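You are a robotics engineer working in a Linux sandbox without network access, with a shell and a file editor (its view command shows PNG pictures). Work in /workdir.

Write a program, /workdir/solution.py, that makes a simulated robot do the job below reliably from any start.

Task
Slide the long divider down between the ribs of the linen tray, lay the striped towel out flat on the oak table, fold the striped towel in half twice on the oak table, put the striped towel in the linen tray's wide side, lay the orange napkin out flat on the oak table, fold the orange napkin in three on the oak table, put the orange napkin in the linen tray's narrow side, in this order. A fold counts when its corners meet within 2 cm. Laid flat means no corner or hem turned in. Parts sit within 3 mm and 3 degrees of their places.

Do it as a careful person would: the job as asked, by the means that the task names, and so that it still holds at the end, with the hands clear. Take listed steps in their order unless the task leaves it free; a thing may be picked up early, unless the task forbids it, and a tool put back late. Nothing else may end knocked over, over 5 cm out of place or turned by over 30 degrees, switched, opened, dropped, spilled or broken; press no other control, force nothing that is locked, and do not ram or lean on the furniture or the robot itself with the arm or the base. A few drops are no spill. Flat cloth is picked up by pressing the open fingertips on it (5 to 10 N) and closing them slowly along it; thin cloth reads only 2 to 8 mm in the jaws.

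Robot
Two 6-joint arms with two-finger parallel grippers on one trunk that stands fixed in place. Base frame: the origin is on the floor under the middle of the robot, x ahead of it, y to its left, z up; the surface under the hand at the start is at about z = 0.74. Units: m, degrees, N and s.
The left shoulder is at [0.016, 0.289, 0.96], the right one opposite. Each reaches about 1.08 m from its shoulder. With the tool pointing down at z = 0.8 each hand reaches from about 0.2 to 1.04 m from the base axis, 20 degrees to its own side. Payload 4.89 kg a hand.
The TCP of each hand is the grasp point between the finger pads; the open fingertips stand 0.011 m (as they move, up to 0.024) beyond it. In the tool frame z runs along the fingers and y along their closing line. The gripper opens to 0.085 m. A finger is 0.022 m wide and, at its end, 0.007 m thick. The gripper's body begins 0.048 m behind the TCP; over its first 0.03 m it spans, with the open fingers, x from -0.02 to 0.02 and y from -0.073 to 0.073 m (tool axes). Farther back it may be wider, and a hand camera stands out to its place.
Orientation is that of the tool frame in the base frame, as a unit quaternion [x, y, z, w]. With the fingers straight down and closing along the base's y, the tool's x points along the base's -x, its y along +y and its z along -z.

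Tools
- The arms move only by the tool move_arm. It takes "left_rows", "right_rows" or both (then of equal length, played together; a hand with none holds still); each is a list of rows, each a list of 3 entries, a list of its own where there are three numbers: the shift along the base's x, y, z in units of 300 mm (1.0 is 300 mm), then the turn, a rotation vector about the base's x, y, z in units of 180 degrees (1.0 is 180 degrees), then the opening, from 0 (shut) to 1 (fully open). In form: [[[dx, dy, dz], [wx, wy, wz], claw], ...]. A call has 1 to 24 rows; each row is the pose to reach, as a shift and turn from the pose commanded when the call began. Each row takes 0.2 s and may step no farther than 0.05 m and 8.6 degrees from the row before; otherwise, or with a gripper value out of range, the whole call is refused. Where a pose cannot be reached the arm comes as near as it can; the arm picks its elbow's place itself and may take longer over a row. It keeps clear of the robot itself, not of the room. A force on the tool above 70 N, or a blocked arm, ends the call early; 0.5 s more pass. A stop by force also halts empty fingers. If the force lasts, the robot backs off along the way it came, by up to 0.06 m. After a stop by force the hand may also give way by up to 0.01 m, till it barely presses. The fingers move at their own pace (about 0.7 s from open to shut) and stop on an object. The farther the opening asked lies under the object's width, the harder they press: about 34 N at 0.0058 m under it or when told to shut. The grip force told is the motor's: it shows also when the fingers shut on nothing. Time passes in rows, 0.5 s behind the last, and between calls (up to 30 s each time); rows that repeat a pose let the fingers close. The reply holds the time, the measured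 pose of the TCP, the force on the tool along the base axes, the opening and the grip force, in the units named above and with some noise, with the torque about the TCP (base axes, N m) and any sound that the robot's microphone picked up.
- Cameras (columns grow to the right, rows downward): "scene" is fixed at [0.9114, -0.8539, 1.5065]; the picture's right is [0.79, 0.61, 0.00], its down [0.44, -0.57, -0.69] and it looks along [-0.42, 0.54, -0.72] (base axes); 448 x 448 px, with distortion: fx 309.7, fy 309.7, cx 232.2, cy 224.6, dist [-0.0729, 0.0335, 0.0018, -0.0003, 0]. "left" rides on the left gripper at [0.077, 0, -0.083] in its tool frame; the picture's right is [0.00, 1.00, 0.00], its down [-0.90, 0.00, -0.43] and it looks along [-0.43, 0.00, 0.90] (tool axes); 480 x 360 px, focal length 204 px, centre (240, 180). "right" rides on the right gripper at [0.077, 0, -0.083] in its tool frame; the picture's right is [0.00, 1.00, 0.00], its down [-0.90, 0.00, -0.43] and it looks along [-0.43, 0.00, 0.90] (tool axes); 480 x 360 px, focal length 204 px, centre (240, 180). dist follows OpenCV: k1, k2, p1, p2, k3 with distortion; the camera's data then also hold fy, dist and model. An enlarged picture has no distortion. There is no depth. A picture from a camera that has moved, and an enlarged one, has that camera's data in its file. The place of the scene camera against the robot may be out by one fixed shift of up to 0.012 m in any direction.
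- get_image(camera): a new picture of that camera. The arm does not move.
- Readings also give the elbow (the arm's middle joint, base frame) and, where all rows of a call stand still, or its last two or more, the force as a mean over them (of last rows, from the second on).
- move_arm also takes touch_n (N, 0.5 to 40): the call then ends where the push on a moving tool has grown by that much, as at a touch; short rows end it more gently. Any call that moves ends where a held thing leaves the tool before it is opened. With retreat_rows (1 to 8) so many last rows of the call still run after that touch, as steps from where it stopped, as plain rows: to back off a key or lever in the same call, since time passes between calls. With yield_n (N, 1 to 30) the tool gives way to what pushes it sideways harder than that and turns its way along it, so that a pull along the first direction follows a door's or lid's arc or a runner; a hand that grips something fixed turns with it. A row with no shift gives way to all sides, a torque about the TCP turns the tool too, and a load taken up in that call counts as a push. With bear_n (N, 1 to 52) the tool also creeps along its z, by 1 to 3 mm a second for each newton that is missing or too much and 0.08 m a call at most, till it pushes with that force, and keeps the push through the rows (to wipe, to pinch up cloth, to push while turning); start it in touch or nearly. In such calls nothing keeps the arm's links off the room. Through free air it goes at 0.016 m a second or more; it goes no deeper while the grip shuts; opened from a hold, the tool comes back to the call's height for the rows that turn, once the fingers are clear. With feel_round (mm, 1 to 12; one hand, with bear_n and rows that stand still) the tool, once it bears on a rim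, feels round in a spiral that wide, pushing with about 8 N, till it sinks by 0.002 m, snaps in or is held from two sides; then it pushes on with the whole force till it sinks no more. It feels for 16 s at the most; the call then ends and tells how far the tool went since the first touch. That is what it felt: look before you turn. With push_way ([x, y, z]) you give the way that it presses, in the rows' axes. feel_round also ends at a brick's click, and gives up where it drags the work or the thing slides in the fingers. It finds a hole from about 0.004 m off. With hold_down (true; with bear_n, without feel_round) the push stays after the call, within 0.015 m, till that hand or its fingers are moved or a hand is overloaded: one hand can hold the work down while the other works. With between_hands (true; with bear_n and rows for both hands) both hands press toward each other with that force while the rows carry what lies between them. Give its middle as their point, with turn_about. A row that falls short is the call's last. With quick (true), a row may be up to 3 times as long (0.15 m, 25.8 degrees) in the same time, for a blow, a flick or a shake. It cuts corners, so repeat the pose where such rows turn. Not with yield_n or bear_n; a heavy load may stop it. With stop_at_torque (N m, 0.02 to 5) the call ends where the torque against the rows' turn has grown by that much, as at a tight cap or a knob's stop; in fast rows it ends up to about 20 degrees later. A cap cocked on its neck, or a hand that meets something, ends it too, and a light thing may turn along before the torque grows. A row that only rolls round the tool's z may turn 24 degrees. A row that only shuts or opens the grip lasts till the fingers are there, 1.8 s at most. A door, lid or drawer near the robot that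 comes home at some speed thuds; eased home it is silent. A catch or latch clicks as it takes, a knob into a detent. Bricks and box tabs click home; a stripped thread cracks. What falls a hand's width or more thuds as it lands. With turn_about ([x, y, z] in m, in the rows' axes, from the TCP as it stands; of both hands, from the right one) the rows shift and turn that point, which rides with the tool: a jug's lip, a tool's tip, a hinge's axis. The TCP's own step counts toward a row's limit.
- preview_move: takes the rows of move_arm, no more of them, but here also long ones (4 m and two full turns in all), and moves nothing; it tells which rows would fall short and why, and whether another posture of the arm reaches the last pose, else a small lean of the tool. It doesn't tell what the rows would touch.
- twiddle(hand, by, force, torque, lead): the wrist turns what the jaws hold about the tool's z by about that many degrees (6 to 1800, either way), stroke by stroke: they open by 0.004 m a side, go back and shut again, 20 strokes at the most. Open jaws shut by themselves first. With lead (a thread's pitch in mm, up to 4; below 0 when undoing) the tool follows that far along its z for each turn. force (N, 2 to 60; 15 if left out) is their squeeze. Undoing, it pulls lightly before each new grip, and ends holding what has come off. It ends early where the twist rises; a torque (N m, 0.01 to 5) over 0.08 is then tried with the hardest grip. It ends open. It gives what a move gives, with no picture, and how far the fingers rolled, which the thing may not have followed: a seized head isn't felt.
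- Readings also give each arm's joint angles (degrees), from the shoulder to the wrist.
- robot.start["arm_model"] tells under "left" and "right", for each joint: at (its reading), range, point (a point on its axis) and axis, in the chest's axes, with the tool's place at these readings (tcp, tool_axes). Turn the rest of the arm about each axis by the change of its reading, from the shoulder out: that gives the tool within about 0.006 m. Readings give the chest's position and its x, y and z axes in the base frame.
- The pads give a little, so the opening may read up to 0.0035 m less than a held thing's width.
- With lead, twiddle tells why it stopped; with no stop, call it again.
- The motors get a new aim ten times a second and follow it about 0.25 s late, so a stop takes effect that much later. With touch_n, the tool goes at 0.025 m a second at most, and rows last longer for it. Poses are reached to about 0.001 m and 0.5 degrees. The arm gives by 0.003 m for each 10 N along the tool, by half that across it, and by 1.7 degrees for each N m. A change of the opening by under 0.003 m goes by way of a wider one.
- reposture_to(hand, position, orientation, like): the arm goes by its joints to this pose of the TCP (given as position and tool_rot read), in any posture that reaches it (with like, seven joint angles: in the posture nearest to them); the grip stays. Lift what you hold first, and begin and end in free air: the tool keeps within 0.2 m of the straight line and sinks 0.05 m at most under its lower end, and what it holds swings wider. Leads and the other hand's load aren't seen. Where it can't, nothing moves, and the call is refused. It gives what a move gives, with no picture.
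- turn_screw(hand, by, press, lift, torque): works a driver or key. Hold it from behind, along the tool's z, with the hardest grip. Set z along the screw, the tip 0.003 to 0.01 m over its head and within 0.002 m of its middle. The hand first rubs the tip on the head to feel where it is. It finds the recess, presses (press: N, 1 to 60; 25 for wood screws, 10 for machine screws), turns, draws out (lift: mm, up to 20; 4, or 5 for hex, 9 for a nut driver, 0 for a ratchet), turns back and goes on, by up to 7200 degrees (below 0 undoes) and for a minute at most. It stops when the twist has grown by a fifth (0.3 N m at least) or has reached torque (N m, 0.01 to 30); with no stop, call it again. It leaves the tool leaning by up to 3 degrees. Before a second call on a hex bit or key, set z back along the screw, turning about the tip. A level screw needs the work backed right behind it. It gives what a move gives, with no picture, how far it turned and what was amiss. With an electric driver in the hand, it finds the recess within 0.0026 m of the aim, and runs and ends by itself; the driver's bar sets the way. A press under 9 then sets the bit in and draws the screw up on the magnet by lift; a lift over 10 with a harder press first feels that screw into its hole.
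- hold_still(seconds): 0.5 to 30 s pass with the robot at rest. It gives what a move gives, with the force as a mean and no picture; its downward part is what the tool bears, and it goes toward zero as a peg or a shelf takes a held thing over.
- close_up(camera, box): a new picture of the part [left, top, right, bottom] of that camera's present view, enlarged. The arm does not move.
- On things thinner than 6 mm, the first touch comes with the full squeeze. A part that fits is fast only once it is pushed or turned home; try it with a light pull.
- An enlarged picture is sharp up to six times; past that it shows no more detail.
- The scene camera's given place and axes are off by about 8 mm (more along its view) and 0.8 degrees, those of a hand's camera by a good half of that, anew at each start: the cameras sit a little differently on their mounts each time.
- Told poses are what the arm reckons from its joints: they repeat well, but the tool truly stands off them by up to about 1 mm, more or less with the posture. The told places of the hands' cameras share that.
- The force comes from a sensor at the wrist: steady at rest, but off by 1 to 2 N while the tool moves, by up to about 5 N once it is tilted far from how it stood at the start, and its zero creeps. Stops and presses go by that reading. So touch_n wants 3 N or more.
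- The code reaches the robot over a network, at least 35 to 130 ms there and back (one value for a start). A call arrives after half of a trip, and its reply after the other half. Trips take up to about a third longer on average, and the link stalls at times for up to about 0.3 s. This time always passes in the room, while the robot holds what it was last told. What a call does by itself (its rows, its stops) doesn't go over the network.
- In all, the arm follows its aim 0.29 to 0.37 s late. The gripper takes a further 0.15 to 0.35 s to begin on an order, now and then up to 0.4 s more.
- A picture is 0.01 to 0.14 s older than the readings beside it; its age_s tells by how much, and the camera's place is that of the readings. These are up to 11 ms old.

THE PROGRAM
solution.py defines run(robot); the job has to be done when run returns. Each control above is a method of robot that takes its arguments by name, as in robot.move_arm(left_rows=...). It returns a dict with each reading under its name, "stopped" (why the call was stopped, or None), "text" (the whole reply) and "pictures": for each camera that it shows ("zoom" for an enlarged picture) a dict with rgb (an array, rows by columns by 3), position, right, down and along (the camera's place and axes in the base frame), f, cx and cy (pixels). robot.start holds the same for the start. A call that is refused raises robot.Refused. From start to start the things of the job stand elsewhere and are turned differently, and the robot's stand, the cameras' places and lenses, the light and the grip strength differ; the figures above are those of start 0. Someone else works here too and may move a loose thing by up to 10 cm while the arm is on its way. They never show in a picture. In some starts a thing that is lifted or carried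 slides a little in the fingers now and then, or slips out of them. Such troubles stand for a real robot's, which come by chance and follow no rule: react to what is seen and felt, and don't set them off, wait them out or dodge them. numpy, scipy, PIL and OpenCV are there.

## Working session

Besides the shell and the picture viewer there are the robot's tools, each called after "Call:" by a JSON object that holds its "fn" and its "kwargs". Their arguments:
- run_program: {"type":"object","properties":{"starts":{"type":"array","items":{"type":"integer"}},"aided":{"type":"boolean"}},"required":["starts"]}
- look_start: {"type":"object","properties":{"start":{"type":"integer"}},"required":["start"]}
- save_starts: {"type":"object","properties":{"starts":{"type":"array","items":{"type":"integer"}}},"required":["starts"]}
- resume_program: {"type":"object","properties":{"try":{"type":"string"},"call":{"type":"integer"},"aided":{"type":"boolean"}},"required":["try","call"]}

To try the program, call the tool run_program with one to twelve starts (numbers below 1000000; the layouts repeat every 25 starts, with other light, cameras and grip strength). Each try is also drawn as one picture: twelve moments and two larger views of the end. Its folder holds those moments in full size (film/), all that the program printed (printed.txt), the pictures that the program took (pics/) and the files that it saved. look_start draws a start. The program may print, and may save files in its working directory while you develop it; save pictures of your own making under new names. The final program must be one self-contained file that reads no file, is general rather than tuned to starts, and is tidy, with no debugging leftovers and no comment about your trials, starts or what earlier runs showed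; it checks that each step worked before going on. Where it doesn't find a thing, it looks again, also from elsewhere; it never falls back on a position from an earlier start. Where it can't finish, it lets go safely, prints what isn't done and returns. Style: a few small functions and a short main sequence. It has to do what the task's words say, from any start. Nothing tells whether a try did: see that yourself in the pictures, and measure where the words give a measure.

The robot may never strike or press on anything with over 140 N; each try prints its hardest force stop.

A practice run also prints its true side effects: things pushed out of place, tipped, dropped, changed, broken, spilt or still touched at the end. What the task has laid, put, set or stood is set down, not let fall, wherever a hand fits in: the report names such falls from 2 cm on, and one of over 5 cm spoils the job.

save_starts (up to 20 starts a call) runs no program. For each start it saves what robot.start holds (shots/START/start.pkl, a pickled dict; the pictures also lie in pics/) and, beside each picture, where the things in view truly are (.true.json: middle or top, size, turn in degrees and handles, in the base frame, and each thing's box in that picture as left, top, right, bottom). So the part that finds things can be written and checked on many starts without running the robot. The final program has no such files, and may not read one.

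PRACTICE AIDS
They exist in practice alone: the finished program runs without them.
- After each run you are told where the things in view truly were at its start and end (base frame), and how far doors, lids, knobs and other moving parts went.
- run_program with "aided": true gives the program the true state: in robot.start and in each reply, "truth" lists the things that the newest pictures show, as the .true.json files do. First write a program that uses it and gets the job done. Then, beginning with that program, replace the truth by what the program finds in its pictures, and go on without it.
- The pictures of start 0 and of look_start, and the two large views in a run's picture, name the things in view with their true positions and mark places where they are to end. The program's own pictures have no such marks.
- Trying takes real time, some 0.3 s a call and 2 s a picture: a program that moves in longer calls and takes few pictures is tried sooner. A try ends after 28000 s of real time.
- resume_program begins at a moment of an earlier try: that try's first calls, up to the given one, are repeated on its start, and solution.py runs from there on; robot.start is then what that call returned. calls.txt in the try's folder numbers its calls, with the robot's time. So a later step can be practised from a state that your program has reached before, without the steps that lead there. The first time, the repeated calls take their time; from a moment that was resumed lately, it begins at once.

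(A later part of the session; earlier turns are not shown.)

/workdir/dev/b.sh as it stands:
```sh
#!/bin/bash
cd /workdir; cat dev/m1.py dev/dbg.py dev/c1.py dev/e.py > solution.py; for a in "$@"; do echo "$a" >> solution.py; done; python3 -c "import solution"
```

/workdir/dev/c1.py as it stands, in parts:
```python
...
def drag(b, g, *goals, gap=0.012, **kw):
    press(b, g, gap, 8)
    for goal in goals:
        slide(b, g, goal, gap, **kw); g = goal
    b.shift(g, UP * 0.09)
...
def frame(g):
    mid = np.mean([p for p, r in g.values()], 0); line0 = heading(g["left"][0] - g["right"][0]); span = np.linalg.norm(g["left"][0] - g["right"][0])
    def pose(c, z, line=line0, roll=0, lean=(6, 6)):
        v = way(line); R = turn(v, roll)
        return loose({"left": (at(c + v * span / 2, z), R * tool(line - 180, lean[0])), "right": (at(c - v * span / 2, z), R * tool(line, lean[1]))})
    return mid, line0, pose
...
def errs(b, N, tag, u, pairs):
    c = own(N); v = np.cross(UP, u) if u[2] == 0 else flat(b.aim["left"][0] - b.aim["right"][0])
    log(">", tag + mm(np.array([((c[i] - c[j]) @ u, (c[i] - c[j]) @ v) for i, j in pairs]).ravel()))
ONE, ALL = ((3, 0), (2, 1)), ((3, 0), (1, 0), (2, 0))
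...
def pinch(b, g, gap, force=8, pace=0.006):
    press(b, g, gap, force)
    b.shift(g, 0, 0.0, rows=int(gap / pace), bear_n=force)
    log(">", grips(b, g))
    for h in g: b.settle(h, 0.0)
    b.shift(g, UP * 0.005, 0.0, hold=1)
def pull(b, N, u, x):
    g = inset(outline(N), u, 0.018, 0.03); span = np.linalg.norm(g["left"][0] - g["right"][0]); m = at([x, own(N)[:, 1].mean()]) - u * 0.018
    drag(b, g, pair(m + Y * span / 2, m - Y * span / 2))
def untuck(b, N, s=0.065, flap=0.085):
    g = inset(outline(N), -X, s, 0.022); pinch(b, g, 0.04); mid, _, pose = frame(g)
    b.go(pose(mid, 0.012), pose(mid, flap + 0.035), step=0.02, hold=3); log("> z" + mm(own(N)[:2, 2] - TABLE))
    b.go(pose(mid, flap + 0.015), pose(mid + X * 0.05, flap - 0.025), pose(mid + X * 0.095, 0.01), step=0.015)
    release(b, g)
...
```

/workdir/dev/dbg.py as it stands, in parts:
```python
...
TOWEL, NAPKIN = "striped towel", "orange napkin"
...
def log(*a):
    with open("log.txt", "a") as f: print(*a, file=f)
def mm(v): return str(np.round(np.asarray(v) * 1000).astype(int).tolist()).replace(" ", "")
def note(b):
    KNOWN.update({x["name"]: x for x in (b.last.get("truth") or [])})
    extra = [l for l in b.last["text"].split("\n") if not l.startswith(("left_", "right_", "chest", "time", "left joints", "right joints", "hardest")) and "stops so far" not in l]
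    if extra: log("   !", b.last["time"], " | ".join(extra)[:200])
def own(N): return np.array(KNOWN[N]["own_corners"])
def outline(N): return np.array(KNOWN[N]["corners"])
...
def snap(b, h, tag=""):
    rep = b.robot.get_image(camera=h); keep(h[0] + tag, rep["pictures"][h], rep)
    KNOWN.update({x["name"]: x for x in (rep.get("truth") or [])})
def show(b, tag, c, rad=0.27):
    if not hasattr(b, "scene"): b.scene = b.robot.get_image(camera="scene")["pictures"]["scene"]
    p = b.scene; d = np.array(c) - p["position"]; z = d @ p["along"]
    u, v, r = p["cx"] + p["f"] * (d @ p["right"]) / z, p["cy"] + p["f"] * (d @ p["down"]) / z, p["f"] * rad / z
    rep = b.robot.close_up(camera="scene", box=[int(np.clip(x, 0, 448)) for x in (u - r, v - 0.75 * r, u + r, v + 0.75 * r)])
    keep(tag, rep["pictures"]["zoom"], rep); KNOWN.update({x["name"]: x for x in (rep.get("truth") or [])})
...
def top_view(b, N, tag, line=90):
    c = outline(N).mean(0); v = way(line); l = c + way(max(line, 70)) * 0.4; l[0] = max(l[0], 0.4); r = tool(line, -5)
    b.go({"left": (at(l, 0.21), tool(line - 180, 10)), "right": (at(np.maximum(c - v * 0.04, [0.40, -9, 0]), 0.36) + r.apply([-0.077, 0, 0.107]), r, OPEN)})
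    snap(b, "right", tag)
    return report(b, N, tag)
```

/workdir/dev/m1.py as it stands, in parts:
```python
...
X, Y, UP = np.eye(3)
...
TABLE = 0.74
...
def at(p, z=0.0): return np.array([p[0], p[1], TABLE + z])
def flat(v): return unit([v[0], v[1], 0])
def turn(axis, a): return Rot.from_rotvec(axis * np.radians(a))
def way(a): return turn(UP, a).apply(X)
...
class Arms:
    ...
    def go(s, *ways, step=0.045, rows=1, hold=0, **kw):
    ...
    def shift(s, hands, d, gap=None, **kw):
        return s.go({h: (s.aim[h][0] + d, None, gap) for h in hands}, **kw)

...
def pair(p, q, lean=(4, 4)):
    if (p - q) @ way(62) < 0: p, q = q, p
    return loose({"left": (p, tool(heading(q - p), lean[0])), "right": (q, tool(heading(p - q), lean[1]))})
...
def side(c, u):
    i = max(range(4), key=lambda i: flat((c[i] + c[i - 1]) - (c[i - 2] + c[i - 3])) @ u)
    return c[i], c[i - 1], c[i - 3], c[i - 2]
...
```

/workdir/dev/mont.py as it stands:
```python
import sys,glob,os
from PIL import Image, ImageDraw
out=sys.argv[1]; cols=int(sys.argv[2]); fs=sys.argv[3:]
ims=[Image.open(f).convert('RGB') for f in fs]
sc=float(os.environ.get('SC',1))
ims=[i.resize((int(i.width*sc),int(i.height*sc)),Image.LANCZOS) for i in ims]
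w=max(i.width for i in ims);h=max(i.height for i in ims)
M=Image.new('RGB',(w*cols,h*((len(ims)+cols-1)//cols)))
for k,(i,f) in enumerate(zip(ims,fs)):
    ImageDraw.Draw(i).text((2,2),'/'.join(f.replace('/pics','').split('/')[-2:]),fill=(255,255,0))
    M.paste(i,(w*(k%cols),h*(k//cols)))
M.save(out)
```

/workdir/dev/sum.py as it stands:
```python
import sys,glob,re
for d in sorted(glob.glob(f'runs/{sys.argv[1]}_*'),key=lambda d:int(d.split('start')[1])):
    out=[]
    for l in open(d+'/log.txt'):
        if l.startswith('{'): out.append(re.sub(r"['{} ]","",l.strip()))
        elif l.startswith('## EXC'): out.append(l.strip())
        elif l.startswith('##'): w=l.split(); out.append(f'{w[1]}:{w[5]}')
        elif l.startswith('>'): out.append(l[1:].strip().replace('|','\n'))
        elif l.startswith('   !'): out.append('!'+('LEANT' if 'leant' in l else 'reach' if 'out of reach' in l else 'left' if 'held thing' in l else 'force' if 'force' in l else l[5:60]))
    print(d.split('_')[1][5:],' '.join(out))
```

```bash
cd /workdir; python3 dev/sum.py 025 | cut -c1-700
```

```text
0 k:0,nap:0,gap:0.076,roll:0,bite:35 towed:0.71 l0.0/27 r2.3/33 z[1,31] un:0.54 p:0.71 p:0.97 p:0.98 p:0.98 l0.0/23 r2.0/34 z[1,74] un:0.8 p:0.75 p:0.8 !reach !reach p:0.69 !reach !reach p:0.73 l2.0/34 r2.0/33 z[69,64] un:0.4 !reach p:0.43 !reach !reach p:0.45 !reach p:0.46 !reach !reach p:0.48
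1 k:1,nap:0,gap:0.085,roll:0,bite:35 !left towed:0.71 l0.0/20 r2.5/34 !left z[1,29] un:0.54 p:0.72 p:0.99 p:0.98 p:1.0 S-18 sq:1.0 S-16 sq:1.0 S-14 sq:1.0 S-15 l2.5/33 r2.8/11 H[7,-9,-1,-12] fold1:0.53 E1[15,-7,4,-11] l6.8/4 r3.7/34 H[-24,34,-3,16,-25,23] fold2:0.28 E2[-34,-39,-19,-17,-37,-26] top32 B l3.7/34 r2.8/26 H[-31,144,-6,19,-33,146] !reach tray:0.27 E3[-150,-143,-27,-36,-155,-146]
2 k:2,nap:0,gap:0.076,roll:25,bite:35 !left towed:0.7 l0.0/12 r2.3/20 z[1,27] un:0.55 p:0.86 p:1.0 p:1.0 p:1.0 l1.9/19 r2.3/17 z[129,60] un:0.68 p:0.68 p:0.68 p:0.68 p:0.69 l7.2/3 r6.1/2 z[85,1] un:0.54 p:1.0 p:1.0 p:1.0 p:1.0 S-16 sq:1.0 S-12 sq:1.0 S-10 sq:1.0 S-10 l2.3/19 r5.7/2 H[2,-22,11,-28] fold1:0.54 E1[6,-22,27,-21] l7.2/3 r13.3/20 H[-14,67,17,29,-14,71] fold2:0.31 E2[39,-70,8,-29,-60,-101] top33
3 k:3,nap:0,gap:0.085,roll:25,bite:35 towed:0.72 l2.5/27 r2.5/33 z[7,27] un:0.43 p:0.54 p:0.56 p:0.56 p:0.56 l9.2/31 r7.6/8 z[150,79] un:0.48 p:0.48 p:0.49 p:0.49 !force !force p:0.48 l9.2/33 r8.4/8 z[118,112] un:0.47 p:0.47 !force p:0.47 p:0.47 p:0.48
4 k:4,nap:0,gap:0.076,roll:0,bite:50 !left towed:0.71 l4.4/3 r2.4/34 !left z[1,29] un:0.53 p:0.55 p:0.97 !force p:0.96 p:0.99 l2.0/34 r2.4/35 z[120,95] un:0.65 p:0.66 p:0.65 p:0.66 p:0.65 l6.8/3 r2.0/34 z[101,89] un:0.41 p:0.41 !force p:0.43 p:0.42 !force !force p:0.43
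5 k:8,nap:1,gap:0.076,roll:0,bite:35 towed:0.53 pulled:0.86 l2.1/33 r2.1/27 z[36,31] un:0.38 p:0.41 !force !force p:0.39 p:0.4 p:0.41 l7.2/4 r2.1/25 z[69,66] un:0.49 p:0.49 p:0.62 p:0.6 p:0.63 l2.4/24 r1.5/25 z[117,36] un:0.28 p:0.29 !force !force !force p:0.29 p:0.31 !force p:0.28
6 k:9,nap:1,gap:0.085,roll:0,bite:35 !left towed:0.52 pulled:0.85 l2.0/28 r2.0/28 z[38,32] un:0.39 p:0.38 !force p:0.37 p:0.38 !force !left p:0.39 l3.9/29 r3.9/28 z[74,66] !force un:0.5 !left p:0.55 p:0.58 p:0.56 p:0.6 l4.5/4 r2.5/28 z[128,117] un:0.56 p:0.57 p:0.89 p:0.91 p:0.93
9 k:10,nap:1,gap:0.076,roll:25,bite:35 !left towed:0.47 pulled:0.92 l1.9/45 r1.9/45 z[55,70] un:0.35 p:0.37 p:0.38 p:0.37 p:0.37 l3.1/44 r2.4/44 z[83,111] un:0.51 p:0.54 p:0.73 p:0.73 p:0.73 l1.9/44 r1.9/45 z[26,45] un:0.4 p:0.41 !force !force p:0.62 p:0.63 p:0.64
11 k:11,nap:1,gap:0.085,roll:25,bite:35 !left towed:0.52 pulled:0.86 l1.9/35 r1.9/35 z[39,31] un:0.39 p:0.39 !force p:0.39 p:0.38 p:0.4 l4.8/5 r1.9/36 z[93,66] un:0.49 p:0.51 p:0.68 p:0.69 p:0.68 l0.0/28 r1.5/35 z[2,51] un:0.41 p:0.43 !force p:0.41 p:0.42 p:0.43
13 k:6,nap:0,gap:0.076,roll:25,bite:50 towed:0.71 l2.3/33 r2.3/33 z[6,27] un:0.44 p:0.55 p:0.57 p:0.6 p:0.6 l0.0/27 r4.8/6 !left z[2,66] un:0.54 p:0.57 p:0.57 !reach p:0.56 !reach p:0.56 l2.0/34 r4.4/3 z[117,137] un:0.47 !reach !reach p:0.48 !reach !reach p:0.47 !reach !reach p:0.5 !reach !reach p:0.5
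16 k:5,nap:0,gap:0.085,roll:0,bite:50 !left towed:0.7 l4.7/4 r2.3/34 z[8,26] un:0.42 p:0.51 p:0.56 p:0.69 p:0.69 l6.8/4 r0.0/24 z[103,1] un:0.57 p:0.65 p:0.82 p:1.0 S-1 l2.3/34 r2.3/34 H[-4,-8,-1,-5] fold1:0.53 E1[6,-8,6,-6] l6.8/12 r3.6/34 H[-7,13,-4,18,-34,41] fold2:0.29 E2[-18,-16,-23,-10,-54,-33] top35
23 k:7,nap:0,gap:0.085,roll:25,bite:50 !left towed:0.71 l2.4/21 r4.5/2 z[15,26] un:0.44 p:0.54 p:0.54 p:0.55 p:0.56 l9.9/19 r10.5/22 z[77,72] un:0.48 p:0.47 p:0.47 p:0.49 p:0.49 l6.0/15 r2.7/5 z[118,115] un:0.47 p:0.49 p:0.49 p:0.5 p:0.49
```

```bash
cd /workdir; cat > dev/crop.py <<'E'
import sys,cv2,numpy as np,os
out,cols=sys.argv[1],int(sys.argv[2]); x0,y0,x1,y1=map(int,os.environ.get('BOX','80,0,420,230').split(',')); sc=float(os.environ.get('SC',1))
ims=[]
for f in sys.argv[3:]:
    a=cv2.resize(cv2.imread(f)[y0:y1,x0:x1],None,fx=sc,fy=sc,interpolation=cv2.INTER_CUBIC)
    cv2.putText(a,f.replace('runs/','').replace('start','').replace('.png',''),(2,11),0,0.4,(0,255,255),1); ims.append(a)
while len(ims)%cols: ims.append(ims[0]*0)
cv2.imwrite(out,np.vstack([np.hstack(ims[i:i+cols]) for i in range(0,len(ims),cols)]))
E
python3 dev/crop.py /tmp/a.png 4 runs/025_start3/s0[0-3]*.png runs/025_start2/s0[0-3]*.png runs/025_start11/s0[0-3]*.png runs/025_start9/s0[0-3]*.png; grep -h "## p" runs/025_start2/log.txt | head -4 | cut -c1-70; grep -h "## sq" runs/025_start{1,2}/log.txt | cut -c1-150
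```

```text
## p t 51.7 open 0.86 top 0.775 sides [340,255,379,291] own [[325,-106
## p t 63.0 open 1.0 top 0.754 sides [446,279,425,291] own [[338,-68,7
## p t 75.1 open 1.0 top 0.753 sides [448,279,427,292] own [[305,-75,7
## p t 86.3 open 1.0 top 0.747 sides [448,277,430,290] own [[357,-69,7
## sq t 93.6 open 1.0 top 0.746 sides [445,289,446,292] own [[368,-181,741],[364,-470,741],[809,-494,741],[813,-202,741]] outline [[364,-470],[809,-49
## sq t 102.1 open 1.0 top 0.746 sides [446,289,445,293] own [[379,-174,741],[369,-463,741],[813,-496,741],[824,-203,741]] outline [[369,-463],[813,-4
## sq t 110.6 open 1.0 top 0.746 sides [445,289,446,293] own [[388,-169,741],[373,-458,741],[817,-498,741],[832,-205,741]] outline [[373,-458],[817,-4
## sq t 248.5 open 1.0 top 0.748 sides [449,294,441,294] own [[366,-104,742],[368,-398,740],[809,-414,741],[815,-120,741]] outline [[368,-398],[809,-4
## sq t 259.8 open 1.0 top 0.748 sides [450,295,443,295] own [[375,-98,742],[371,-393,741],[813,-415,741],[824,-120,741]] outline [[371,-393],[813,-41
## sq t 272.7 open 1.0 top 0.748 sides [450,294,442,294] own [[380,-95,742],[374,-389,741],[815,-415,741],[829,-121,741]] outline [[374,-389],[815,-41
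```

View /tmp/a.png

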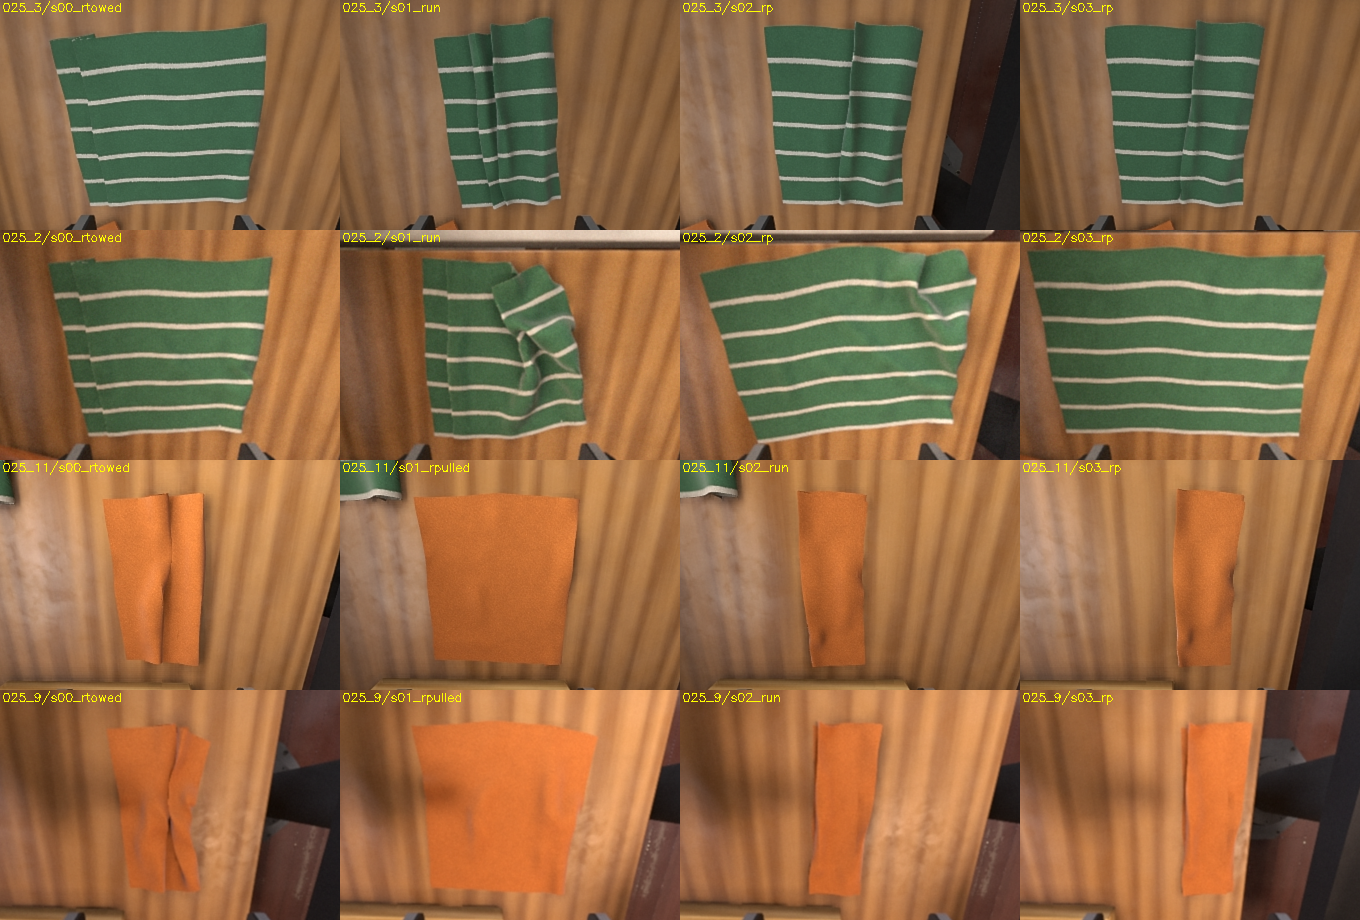

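```bash
cd /workdir; python3 - <<'E'
s=open('dev/c1.py').read()
s=s[:s.index('def untuck(')]
s+='''def shear(b, N, tag):
    c = own(N); v = flat(c[0] + c[3] - c[1] - c[2]); errs(b, N, tag, np.cross(v, UP), ONE); log("> W" + mm([np.linalg.norm(c[i] - c[j]) for i, j in ((0, 1), (2, 3), (0, 2), (1, 3))]))
def across(b, N, t, W, over=0.004):
    c = own(N); p, q = at(c[0] + (c[3] - c[0]) * t), at(c[1] + (c[2] - c[1]) * t); v = flat(p - q); d = (W - np.linalg.norm(p - q) + over) / 2
    drag(b, pair(p - v * 0.018, q + v * 0.018), pair(p - v * (0.018 - d), q + v * (0.018 - d)), hold=3, gap=0.05)
def lay(b, N, g, free, end, line, sign, roll, pairs, tow=0.03):
    mid, line0, pose = frame(g); u = way(line - 90) * sign; p = end - u * (free + 0.05 + tow); roll *= sign
    b.go(pose(mid, 0.012), pose(mid, free * 0.6), pose(mid, free + 0.02), pose((mid + p) / 2, free + 0.04, (line + line0) / 2), pose(p, free + 0.035, line), step=0.03, hold=5)
    show(b, "hang", at(p, 0.11)); errs(b, N, "H", UP, pairs); log("> z%d" % (1000 * (own(N)[:, 2].min() - TABLE)))
    b.go(pose(p + u * 0.01, free + 0.02, line), pose(p + u * 0.09, free - 0.02, line, roll / 2), pose(end - u * (tow + 0.02), 0.035, line, roll), pose(end - u * tow, 0.012, line, roll), step=0.02)
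    show(b, "laid", end, 0.2); errs(b, N, "L", u, pairs)
    b.go(pose(end, 0.012, line, roll), step=0.015); show(b, "towed", end, 0.2); errs(b, N, "T", u, pairs)
    y = turn(way(line), roll).apply(-u)
    b.shift(g, y * 0.012, 0.03, rows=3); b.shift(g, u * 0.045 + UP * 0.01, step=0.015); b.shift(g, UP * 0.09)
    return u
'''
open('dev/c1.py','w').write(s)
E
cp dev/e.py dev/e25.py; cat > dev/e.py <<'E'
def run(robot):
    b = Arms(robot); note(b); N = TOWEL; show(b, "s", [0.55, -0.3, 0.74]); shear(b, N, "S")
    for t in (0.08, 0.92, 0.5): across(b, N, t, 0.3, 0.008); top_view(b, N, "ac"); shear(b, N, "S")
    pull(b, N, X, 0.75); top_view(b, N, "far"); shear(b, N, "S")
    c = own(N); p, q = at(c[0] + c[3]) / 2, at(c[1] + c[2]) / 2; v = flat(p - q)
    g = pair(at(p - v * 0.022), at(q + v * 0.022)); pinch(b, g, 0.04); l1 = 122
    u = lay(b, N, g, 0.2, at([0.5, -0.12]) + way(32) * 0.1, l1, 1, 40, ONE)
    top_view(b, N, "fold1", 122); errs(b, N, "E1", u, ONE)
    c = own(N); p, q, _, _ = side(outline(N), u); free = c.mean(0) + u * abs((c[0] + c[1] - c[2] - c[3]) @ u) / 4
    g = pair(at(free + u * 0.022), at((p + q) / 2 - u * 0.028), (8, 4)); pinch(b, g, 0.085, 10); snap(b, "right", "p2"); snap(b, "left", "p2")
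    end = at([0.56, -0.2]); u = lay(b, N, g, 0.11, end, 90, -1, 40, ALL)
    top_view(b, N, "fold2"); errs(b, N, "E2", u, ALL); show(b, "f2", end, 0.16)
E
dev/b.sh
```

```text
(no output)
```

Call:
{"fn": "resume_program", "kwargs": {"try": "023_start2", "call": 29, "aided": true}}

```text
start 2: the program ran to its end; ended at 162 s after 72 calls; force stops 2, the hardest at 70 N; side effects: none; picture: runs/026_start2/film.png
truly, at the start (base frame, m): linen tray middle [0.662, 0.382, 0.762], turned -88.0 degrees; long divider middle [0.684, 0.641, 0.777], turned 2.0 degrees; striped towel middle [0.83, -0.22, 0.745], its own corners [[0.747, -0.079, 0.741], [0.749, -0.364, 0.741], [0.952, -0.356, 0.741], [0.918, -0.072, 0.741]], 48% lying open; oak table top [0.63, 0.22, 0.74], turned -90.0 degrees; linen tray's wide side top [0.66, 0.453, 0.745], turned -88.0 degrees; orange napkin middle [0.849, 0.046, 0.744], its own corners [[0.712, 0.045, 0.741], [0.965, -0.018, 0.741], [0.994, 0.108, 0.741], [0.734, 0.134, 0.741]], 52% lying open; linen tray's narrow side top [0.665, 0.281, 0.745], turned -88.0 degrees; divider stand middle [0.684, 0.641, 0.755], turned 2.0 degrees
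truly, at the end (base frame, m): linen tray middle [0.662, 0.382, 0.762], turned -88.0 degrees; long divider middle [0.684, 0.641, 0.777], turned 2.0 degrees; striped towel middle [0.608, -0.197, 0.745], its own corners [[0.663, -0.318, 0.741], [0.677, -0.297, 0.744], [0.709, -0.276, 0.741], [0.671, -0.305, 0.742]], 28% lying open; oak table top [0.63, 0.22, 0.74], turned -90.0 degrees; linen tray's wide side top [0.66, 0.453, 0.745], turned -88.0 degrees; orange napkin middle [0.849, 0.046, 0.744], its own corners [[0.712, 0.045, 0.741], [0.965, -0.018, 0.741], [0.994, 0.108, 0.741], [0.734, 0.134, 0.741]], 52% lying open; linen tray's narrow side top [0.665, 0.281, 0.745], turned -88.0 degrees
```

```bash
cd /workdir; python3 dev/sum.py 026; grep "## fold" runs/026*/log.txt | cut -c1-50; SC=0.75 python3 dev/mont.py /tmp/a.png 4 runs/026_start2/s*{rfar,hang,fold1,p2,fold2,f2}.png
```

```text
2 S[449,-18,447,-10] W[296,288,543,527] ac:1.0 S[446,-18,448,-12] W[295,289,543,526] ac:1.0 S[444,-15,447,-15] W[294,294,542,526] ac:1.0 S[445,-15,443,-13] W[295,293,541,525] far:1.0 S[450,-15,448,-14] W[292,291,543,528] l2.3/19 r2.3/19 H[4,-10,-2,-7] z24 L[6,-10,0,-8] T[6,-10,-1,-8] fold1:0.53 E1[6,-10,-1,-8] !left !force l7.2/2 r4.2/20 !force H[-6,11,-2,20,-35,40] z1 L[-8,-13,-14,-20,-46,-42] T[-8,-13,-13,-20,-45,-42] fold2:0.28 E2[-8,-13,-14,-21,-46,-42]
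## fold1 t 131.6 open 0.53 top 0.755 sides [12,294
## fold2 t 161.9 open 0.28 top 0.767 sides [15,25,
```

View /tmp/a.png

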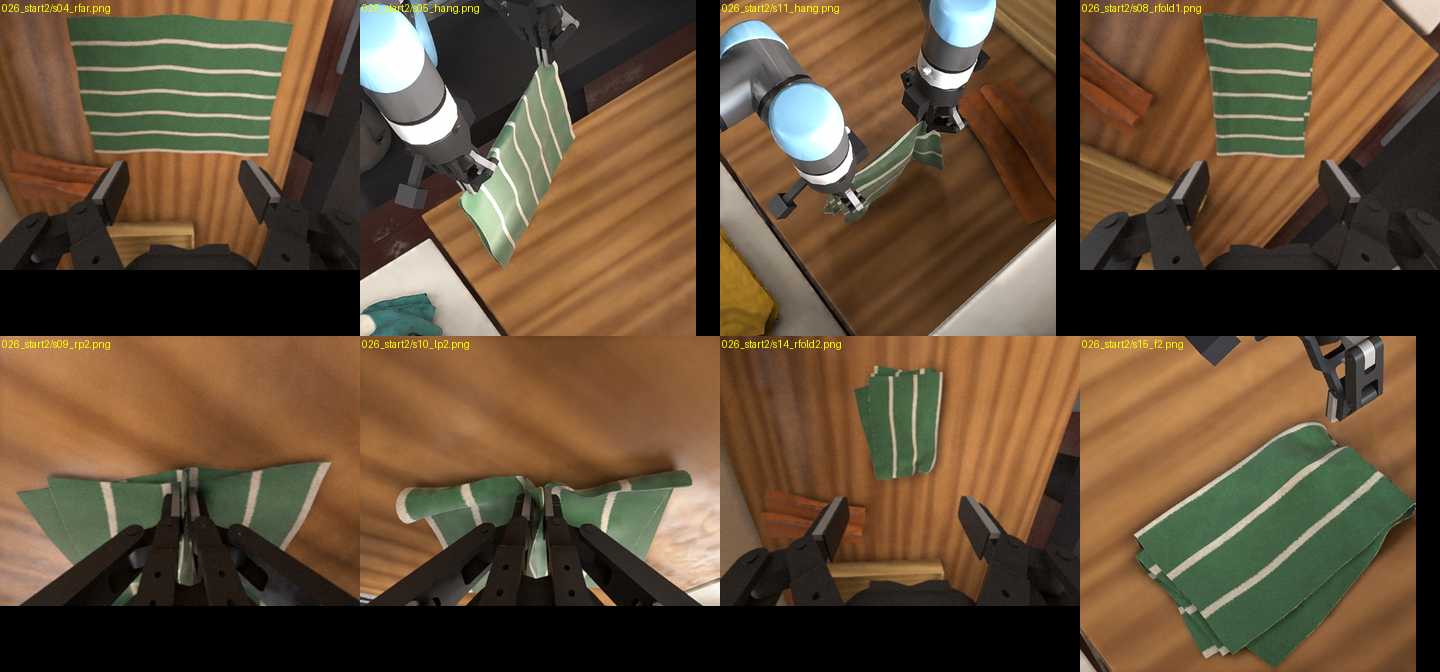

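```bash
cd /workdir; ls; ls dev; cat dev/m1.py
```

```text
dev
pics
runs
shots
solution.py
start0
at.sh
b.sh
base.py
c1.py
cloth1.py
cloth2.py
cloth3.py
crop.py
dbg.py
e.py
e1.py
e10.py
e11.py
e12.py
e13.py
e2.py
e20.py
e25.py
e3.py
e4.py
e5.py
e6.py
e7.py
e8.py
e9.py
lay.py
m1.py
mont.py
sum.py
import numpy as np
import cv2
from scipy.spatial.transform import Rotation as Rot

X, Y, UP = np.eye(3)
HANDS = ("left", "right")
SHOULDER = {"left": np.array([0.06, 0.42, 0.96]), "right": np.array([0.06, -0.42, 0.96])}
TABLE = 0.74
TIP = 0.024
OPEN = 0.085
WRIST = 0.266

def unit(v): return np.asarray(v, float) / np.linalg.norm(v)
def heading(v): return np.degrees(np.arctan2(v[1], v[0]))
def at(p, z=0.0): return np.array([p[0], p[1], TABLE + z])
def flat(v): return unit([v[0], v[1], 0])
def turn(axis, a): return Rot.from_rotvec(axis * np.radians(a))
def way(a): return turn(UP, a).apply(X)
def tool(yaw=0.0, pitch=0.0): return turn(UP, yaw) * turn(Y, 180 - pitch)

class Arms:
    def __init__(s, robot):
        s.robot, s.last, s.aim = robot, robot.start, {}
        for h in HANDS: s.settle(h, 0.0 if s.last[h + "_gripper_force"] > 5 else min(s.width(h), OPEN))
    def settle(s, h, gap):
        r = Rot.from_quat(s.last[h + "_tool_rot"])
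        s.aim[h] = (np.array(s.last[h + "_position"]) + r.apply(UP * TIP), r, gap)
    def width(s, h): return s.last[h + "_gripper_width"]
    def force(s, h): return np.array(s.last[h + "_contact_force"])
    def path(s, ways, step, rows):
        now, path = {h: s.aim[h] for h in ways[0]}, []
        for w in ways:
            goal = {h: [b if a is None else a for a, b in zip((*w[h], None, None), now[h])] for h in now}
            spin = {h: (goal[h][1] * now[h][1].inv()).as_rotvec() for h in now}
            n = max(max(np.linalg.norm(goal[h][0] - now[h][0]) / step, np.linalg.norm(spin[h]) / 0.14, rows) for h in now)
            for t in np.linspace(0, 1, int(np.ceil(n)) + 1)[1:]:
                path.append({h: (p + t * (goal[h][0] - p), Rot.from_rotvec(t * spin[h]) * r, g + t * (goal[h][2] - g)) for h, (p, r, g) in now.items()})
            now = path[-1]
        return path
    def row(s, h, pose):
        (p0, r0, _), (p, r, gap) = s.aim[h], pose
        shift = p - p0 - (r.apply(UP) - r0.apply(UP)) * TIP
        return [(shift / 0.3).tolist(), ((r * r0.inv()).as_rotvec() / np.pi).tolist(), float(np.clip(gap / OPEN, 0, 1))]
    def go(s, *ways, step=0.045, rows=1, hold=0, **kw):
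        path = s.path(ways, step, rows); path += path[-1:] * hold
        while path:
            part = path[:24]
            s.last = s.robot.move_arm(**{h + "_rows": [s.row(h, w[h]) for w in part] for h in part[0]}, **kw)
            stop = s.last["stopped"] or ("short" if "out of reach" in s.last["text"] else None)
            note(s)
            if not stop:
                s.aim.update(part[-1]); path = path[24:]
                continue
            for h in part[0]: s.settle(h, s.aim[h][2])
            if "left the tool" not in s.last["text"]: return stop
            k = min(range(len(part)), key=lambda k: sum(np.linalg.norm(part[k][h][0] - s.aim[h][0]) for h in part[0]) - 1e-4 * k)
            path = s.path(path[min(k + 1, len(path) - 1):], 0.045, 1)
    def shift(s, hands, d, gap=None, **kw):
        return s.go({h: (s.aim[h][0] + d, None, gap) for h in hands}, **kw)

def stretch(h, p, r):
    w = p - r.apply(UP * WRIST) - SHOULDER[h]
    return np.hypot(np.sqrt(max(w[:2] @ w[:2] - 0.134 ** 2, 0)) - 0.1, w[2])
def leaned(h, p, r):
    axis = np.cross(UP, flat(p - SHOULDER[h]))
    for a in sorted(range(-40, 41, 2), key=abs):
        q = turn(axis, a) * r
        if stretch(h, p, q) < 0.79 and np.linalg.norm((p - q.apply(UP * WRIST) - SHOULDER[h])[:2]) > 0.335: return q
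    return r
def loose(g): return {h: (p, leaned(h, p, r)) for h, (p, r) in g.items()}
def pair(p, q, lean=(4, 4)):
    if (p - q) @ way(62) < 0: p, q = q, p
    return loose({"left": (p, tool(heading(q - p), lean[0])), "right": (q, tool(heading(p - q), lean[1]))})
def touching(p, r, gap):
    x, y, z = np.abs(r.as_matrix()[2])
    return p + UP * (0.011 * x + (gap / 2 + 0.007) * y - 0.0125 * (gap / OPEN) ** 3.5 * z)
def above(g, z, gap):
    return {h: (touching(p, r, gap) + UP * z, r, gap) for h, (p, r) in g.items()}
def press(b, g, gap, force=9.0, high=0.07):
    b.go(above(g, high, gap), above(g, 0.025, gap))
    zero = {h: b.force(h)[2] for h in g}
    b.go(*(above(g, z, gap) for z in (0.007, 0.004, 0.002, 0.001, 0.0, -0.001)))
    for k in range(5):
        lack = {h: force - b.force(h)[2] + zero[h] for h in g}
        if max(map(abs, lack.values())) < 0.2 * force: break
        b.go({h: (b.aim[h][0] - UP * 0.0003 * lack[h],) for h in g}, step=0.001)
    return k
def side(c, u):
    i = max(range(4), key=lambda i: flat((c[i] + c[i - 1]) - (c[i - 2] + c[i - 3])) @ u)
    return c[i], c[i - 1], c[i - 3], c[i - 2]
def inset(c, u, s, e, **kw):
    p, q, P, Q = side(c, u); v = flat(p - q)
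    return pair(at(p + flat(P - p) * s - v * e), at(q + flat(Q - q) * s + v * e), **kw)
```

```bash
cd /workdir; cat dev/dbg.py dev/c1.py dev/b.sh dev/sum.py dev/at.sh
```

```text
import pickle, time
np.set_printoptions(precision=4, suppress=True, linewidth=200)
TOWEL, NAPKIN = "striped towel", "orange napkin"
KNOWN = {}; COUNT = [0]
def log(*a):
    with open("log.txt", "a") as f: print(*a, file=f)
def mm(v): return str(np.round(np.asarray(v) * 1000).astype(int).tolist()).replace(" ", "")
def note(b):
    KNOWN.update({x["name"]: x for x in (b.last.get("truth") or [])})
    extra = [l for l in b.last["text"].split("\n") if not l.startswith(("left_", "right_", "chest", "time", "left joints", "right joints", "hardest")) and "stops so far" not in l]
    if extra: log("   !", b.last["time"], " | ".join(extra)[:200])
def own(N): return np.array(KNOWN[N]["own_corners"])
def outline(N): return np.array(KNOWN[N]["corners"])
def grips(b, hs): return " ".join("%s%.1f/%d" % (h[0], b.width(h) * 1000, b.last[h + "_gripper_force"]) for h in hs)
def keep(tag, p, rep=None):
    cv2.imwrite(f"s{COUNT[0]:02d}_{tag}.png", p["rgb"][..., ::-1])
    if rep: pickle.dump(dict(pic=p, truth=rep.get("truth")), open(f"s{COUNT[0]:02d}_{tag}.pkl", "wb"))
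    COUNT[0] += 1
def snap(b, h, tag=""):
    rep = b.robot.get_image(camera=h); keep(h[0] + tag, rep["pictures"][h], rep)
    KNOWN.update({x["name"]: x for x in (rep.get("truth") or [])})
def show(b, tag, c, rad=0.27):
    if not hasattr(b, "scene"): b.scene = b.robot.get_image(camera="scene")["pictures"]["scene"]
    p = b.scene; d = np.array(c) - p["position"]; z = d @ p["along"]
    u, v, r = p["cx"] + p["f"] * (d @ p["right"]) / z, p["cy"] + p["f"] * (d @ p["down"]) / z, p["f"] * rad / z
    rep = b.robot.close_up(camera="scene", box=[int(np.clip(x, 0, 448)) for x in (u - r, v - 0.75 * r, u + r, v + 0.75 * r)])
    keep(tag, rep["pictures"]["zoom"], rep); KNOWN.update({x["name"]: x for x in (rep.get("truth") or [])})
def report(b, N, tag):
    t = KNOWN[N]; c = own(N)
    log("##", tag, "t", b.last["time"], "open", t["lies_open"], "top", t["top_z"], "sides", mm(np.linalg.norm(c - np.roll(c, 1, 0), axis=1)), "own", mm(c), "outline", mm(outline(N)[:, :2]))
    return t["lies_open"]
def top_view(b, N, tag, line=90):
    c = outline(N).mean(0); v = way(line); l = c + way(max(line, 70)) * 0.4; l[0] = max(l[0], 0.4); r = tool(line, -5)
    b.go({"left": (at(l, 0.21), tool(line - 180, 10)), "right": (at(np.maximum(c - v * 0.04, [0.40, -9, 0]), 0.36) + r.apply([-0.077, 0, 0.107]), r, OPEN)})
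    snap(b, "right", tag)
    return report(b, N, tag)
def slide(b, g, goal, gap, **kw):
    b.go({h: (b.aim[h][0] + touching(p, r, gap) - touching(*g[h], gap), r) for h, (p, r) in goal.items()}, step=0.035, **kw)
def drag(b, g, *goals, gap=0.012, **kw):
    press(b, g, gap, 8)
    for goal in goals:
        slide(b, g, goal, gap, **kw); g = goal
    b.shift(g, UP * 0.09)
def one(h, p, yaw): return loose({h: (at(p), tool(yaw))})
def frame(g):
    mid = np.mean([p for p, r in g.values()], 0); line0 = heading(g["left"][0] - g["right"][0]); span = np.linalg.norm(g["left"][0] - g["right"][0])
    def pose(c, z, line=line0, roll=0, lean=(6, 6)):
        v = way(line); R = turn(v, roll)
        return loose({"left": (at(c + v * span / 2, z), R * tool(line - 180, lean[0])), "right": (at(c - v * span / 2, z), R * tool(line, lean[1]))})
    return mid, line0, pose
def release(b, g, gap=0.03, shift=0):
    b.shift(g, 0, gap)
    b.go({h: (b.aim[h][0] + UP * 0.03 + shift,) for h in g}, {h: (b.aim[h][0] + UP * 0.11 + shift,) for h in g}, step=0.03)
def errs(b, N, tag, u, pairs):
    c = own(N); v = np.cross(UP, u) if u[2] == 0 else flat(b.aim["left"][0] - b.aim["right"][0])
    log(">", tag + mm(np.array([((c[i] - c[j]) @ u, (c[i] - c[j]) @ v) for i, j in pairs]).ravel()))
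ONE, ALL = ((3, 0), (2, 1)), ((3, 0), (1, 0), (2, 0))
def tray_view(b, N, goal):
    r = tool(0, -5)
    b.go({"left": (at(goal, 0.34) + r.apply([-0.077, 0, 0.107]), r, OPEN), "right": (at([0.45, -0.25], 0.24), tool(30))}); snap(b, "left", "tray"); report(b, N, "tray")
def pinch(b, g, gap, force=8, pace=0.006):
    press(b, g, gap, force)
    b.shift(g, 0, 0.0, rows=int(gap / pace), bear_n=force)
    log(">", grips(b, g))
    for h in g: b.settle(h, 0.0)
    b.shift(g, UP * 0.005, 0.0, hold=1)
def pull(b, N, u, x):
    g = inset(outline(N), u, 0.018, 0.03); span = np.linalg.norm(g["left"][0] - g["right"][0]); m = at([x, own(N)[:, 1].mean()]) - u * 0.018
    drag(b, g, pair(m + Y * span / 2, m - Y * span / 2))
def shear(b, N, tag):
    c = own(N); v = flat(c[0] + c[3] - c[1] - c[2]); errs(b, N, tag, np.cross(v, UP), ONE); log("> W" + mm([np.linalg.norm(c[i] - c[j]) for i, j in ((0, 1), (2, 3), (0, 2), (1, 3))]))
def across(b, N, t, W, over=0.004):
    c = own(N); p, q = at(c[0] + (c[3] - c[0]) * t), at(c[1] + (c[2] - c[1]) * t); v = flat(p - q); d = (W - np.linalg.norm(p - q) + over) / 2
    drag(b, pair(p - v * 0.018, q + v * 0.018), pair(p - v * (0.018 - d), q + v * (0.018 - d)), hold=3, gap=0.05)
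def lay(b, N, g, free, end, line, sign, roll, pairs, tow=0.03):
    mid, line0, pose = frame(g); u = way(line - 90) * sign; p = end - u * (free + 0.05 + tow); roll *= sign
    b.go(pose(mid, 0.012), pose(mid, free * 0.6), pose(mid, free + 0.02), pose((mid + p) / 2, free + 0.04, (line + line0) / 2), pose(p, free + 0.035, line), step=0.03, hold=5)
    show(b, "hang", at(p, 0.11)); errs(b, N, "H", UP, pairs); log("> z%d" % (1000 * (own(N)[:, 2].min() - TABLE)))
    b.go(pose(p + u * 0.01, free + 0.02, line), pose(p + u * 0.09, free - 0.02, line, roll / 2), pose(end - u * (tow + 0.02), 0.035, line, roll), pose(end - u * tow, 0.012, line, roll), step=0.02)
    show(b, "laid", end, 0.2); errs(b, N, "L", u, pairs)
    b.go(pose(end, 0.012, line, roll), step=0.015); show(b, "towed", end, 0.2); errs(b, N, "T", u, pairs)
    y = turn(way(line), roll).apply(-u)
    b.shift(g, y * 0.012, 0.03, rows=3); b.shift(g, u * 0.045 + UP * 0.01, step=0.015); b.shift(g, UP * 0.09)
    return u
#!/bin/bash
cd /workdir; cat dev/m1.py dev/dbg.py dev/c1.py dev/e.py > solution.py; for a in "$@"; do echo "$a" >> solution.py; done; python3 -c "import solution"
import sys,glob,re
for d in sorted(glob.glob(f'runs/{sys.argv[1]}_*'),key=lambda d:int(d.split('start')[1])):
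    out=[]
    for l in open(d+'/log.txt'):
        if l.startswith('{'): out.append(re.sub(r"['{} ]","",l.strip()))
        elif l.startswith('## EXC'): out.append(l.strip())
        elif l.startswith('##'): w=l.split(); out.append(f'{w[1]}:{w[5]}')
        elif l.startswith('>'): out.append(l[1:].strip().replace('|','\n'))
        elif l.startswith('   !'): out.append('!'+('LEANT' if 'leant' in l else 'reach' if 'out of reach' in l else 'left' if 'held thing' in l else 'force' if 'force' in l else l[5:60]))
    print(d.split('_')[1][5:],' '.join(out))
#!/bin/bash
# usage: at.sh RUN TAG -> call number of the move before that report
t=$(grep "## $2 " runs/$1/log.txt | head -1 | awk '{print $4}'); grep " $t s move_arm" runs/$1/calls.txt | tail -1
```

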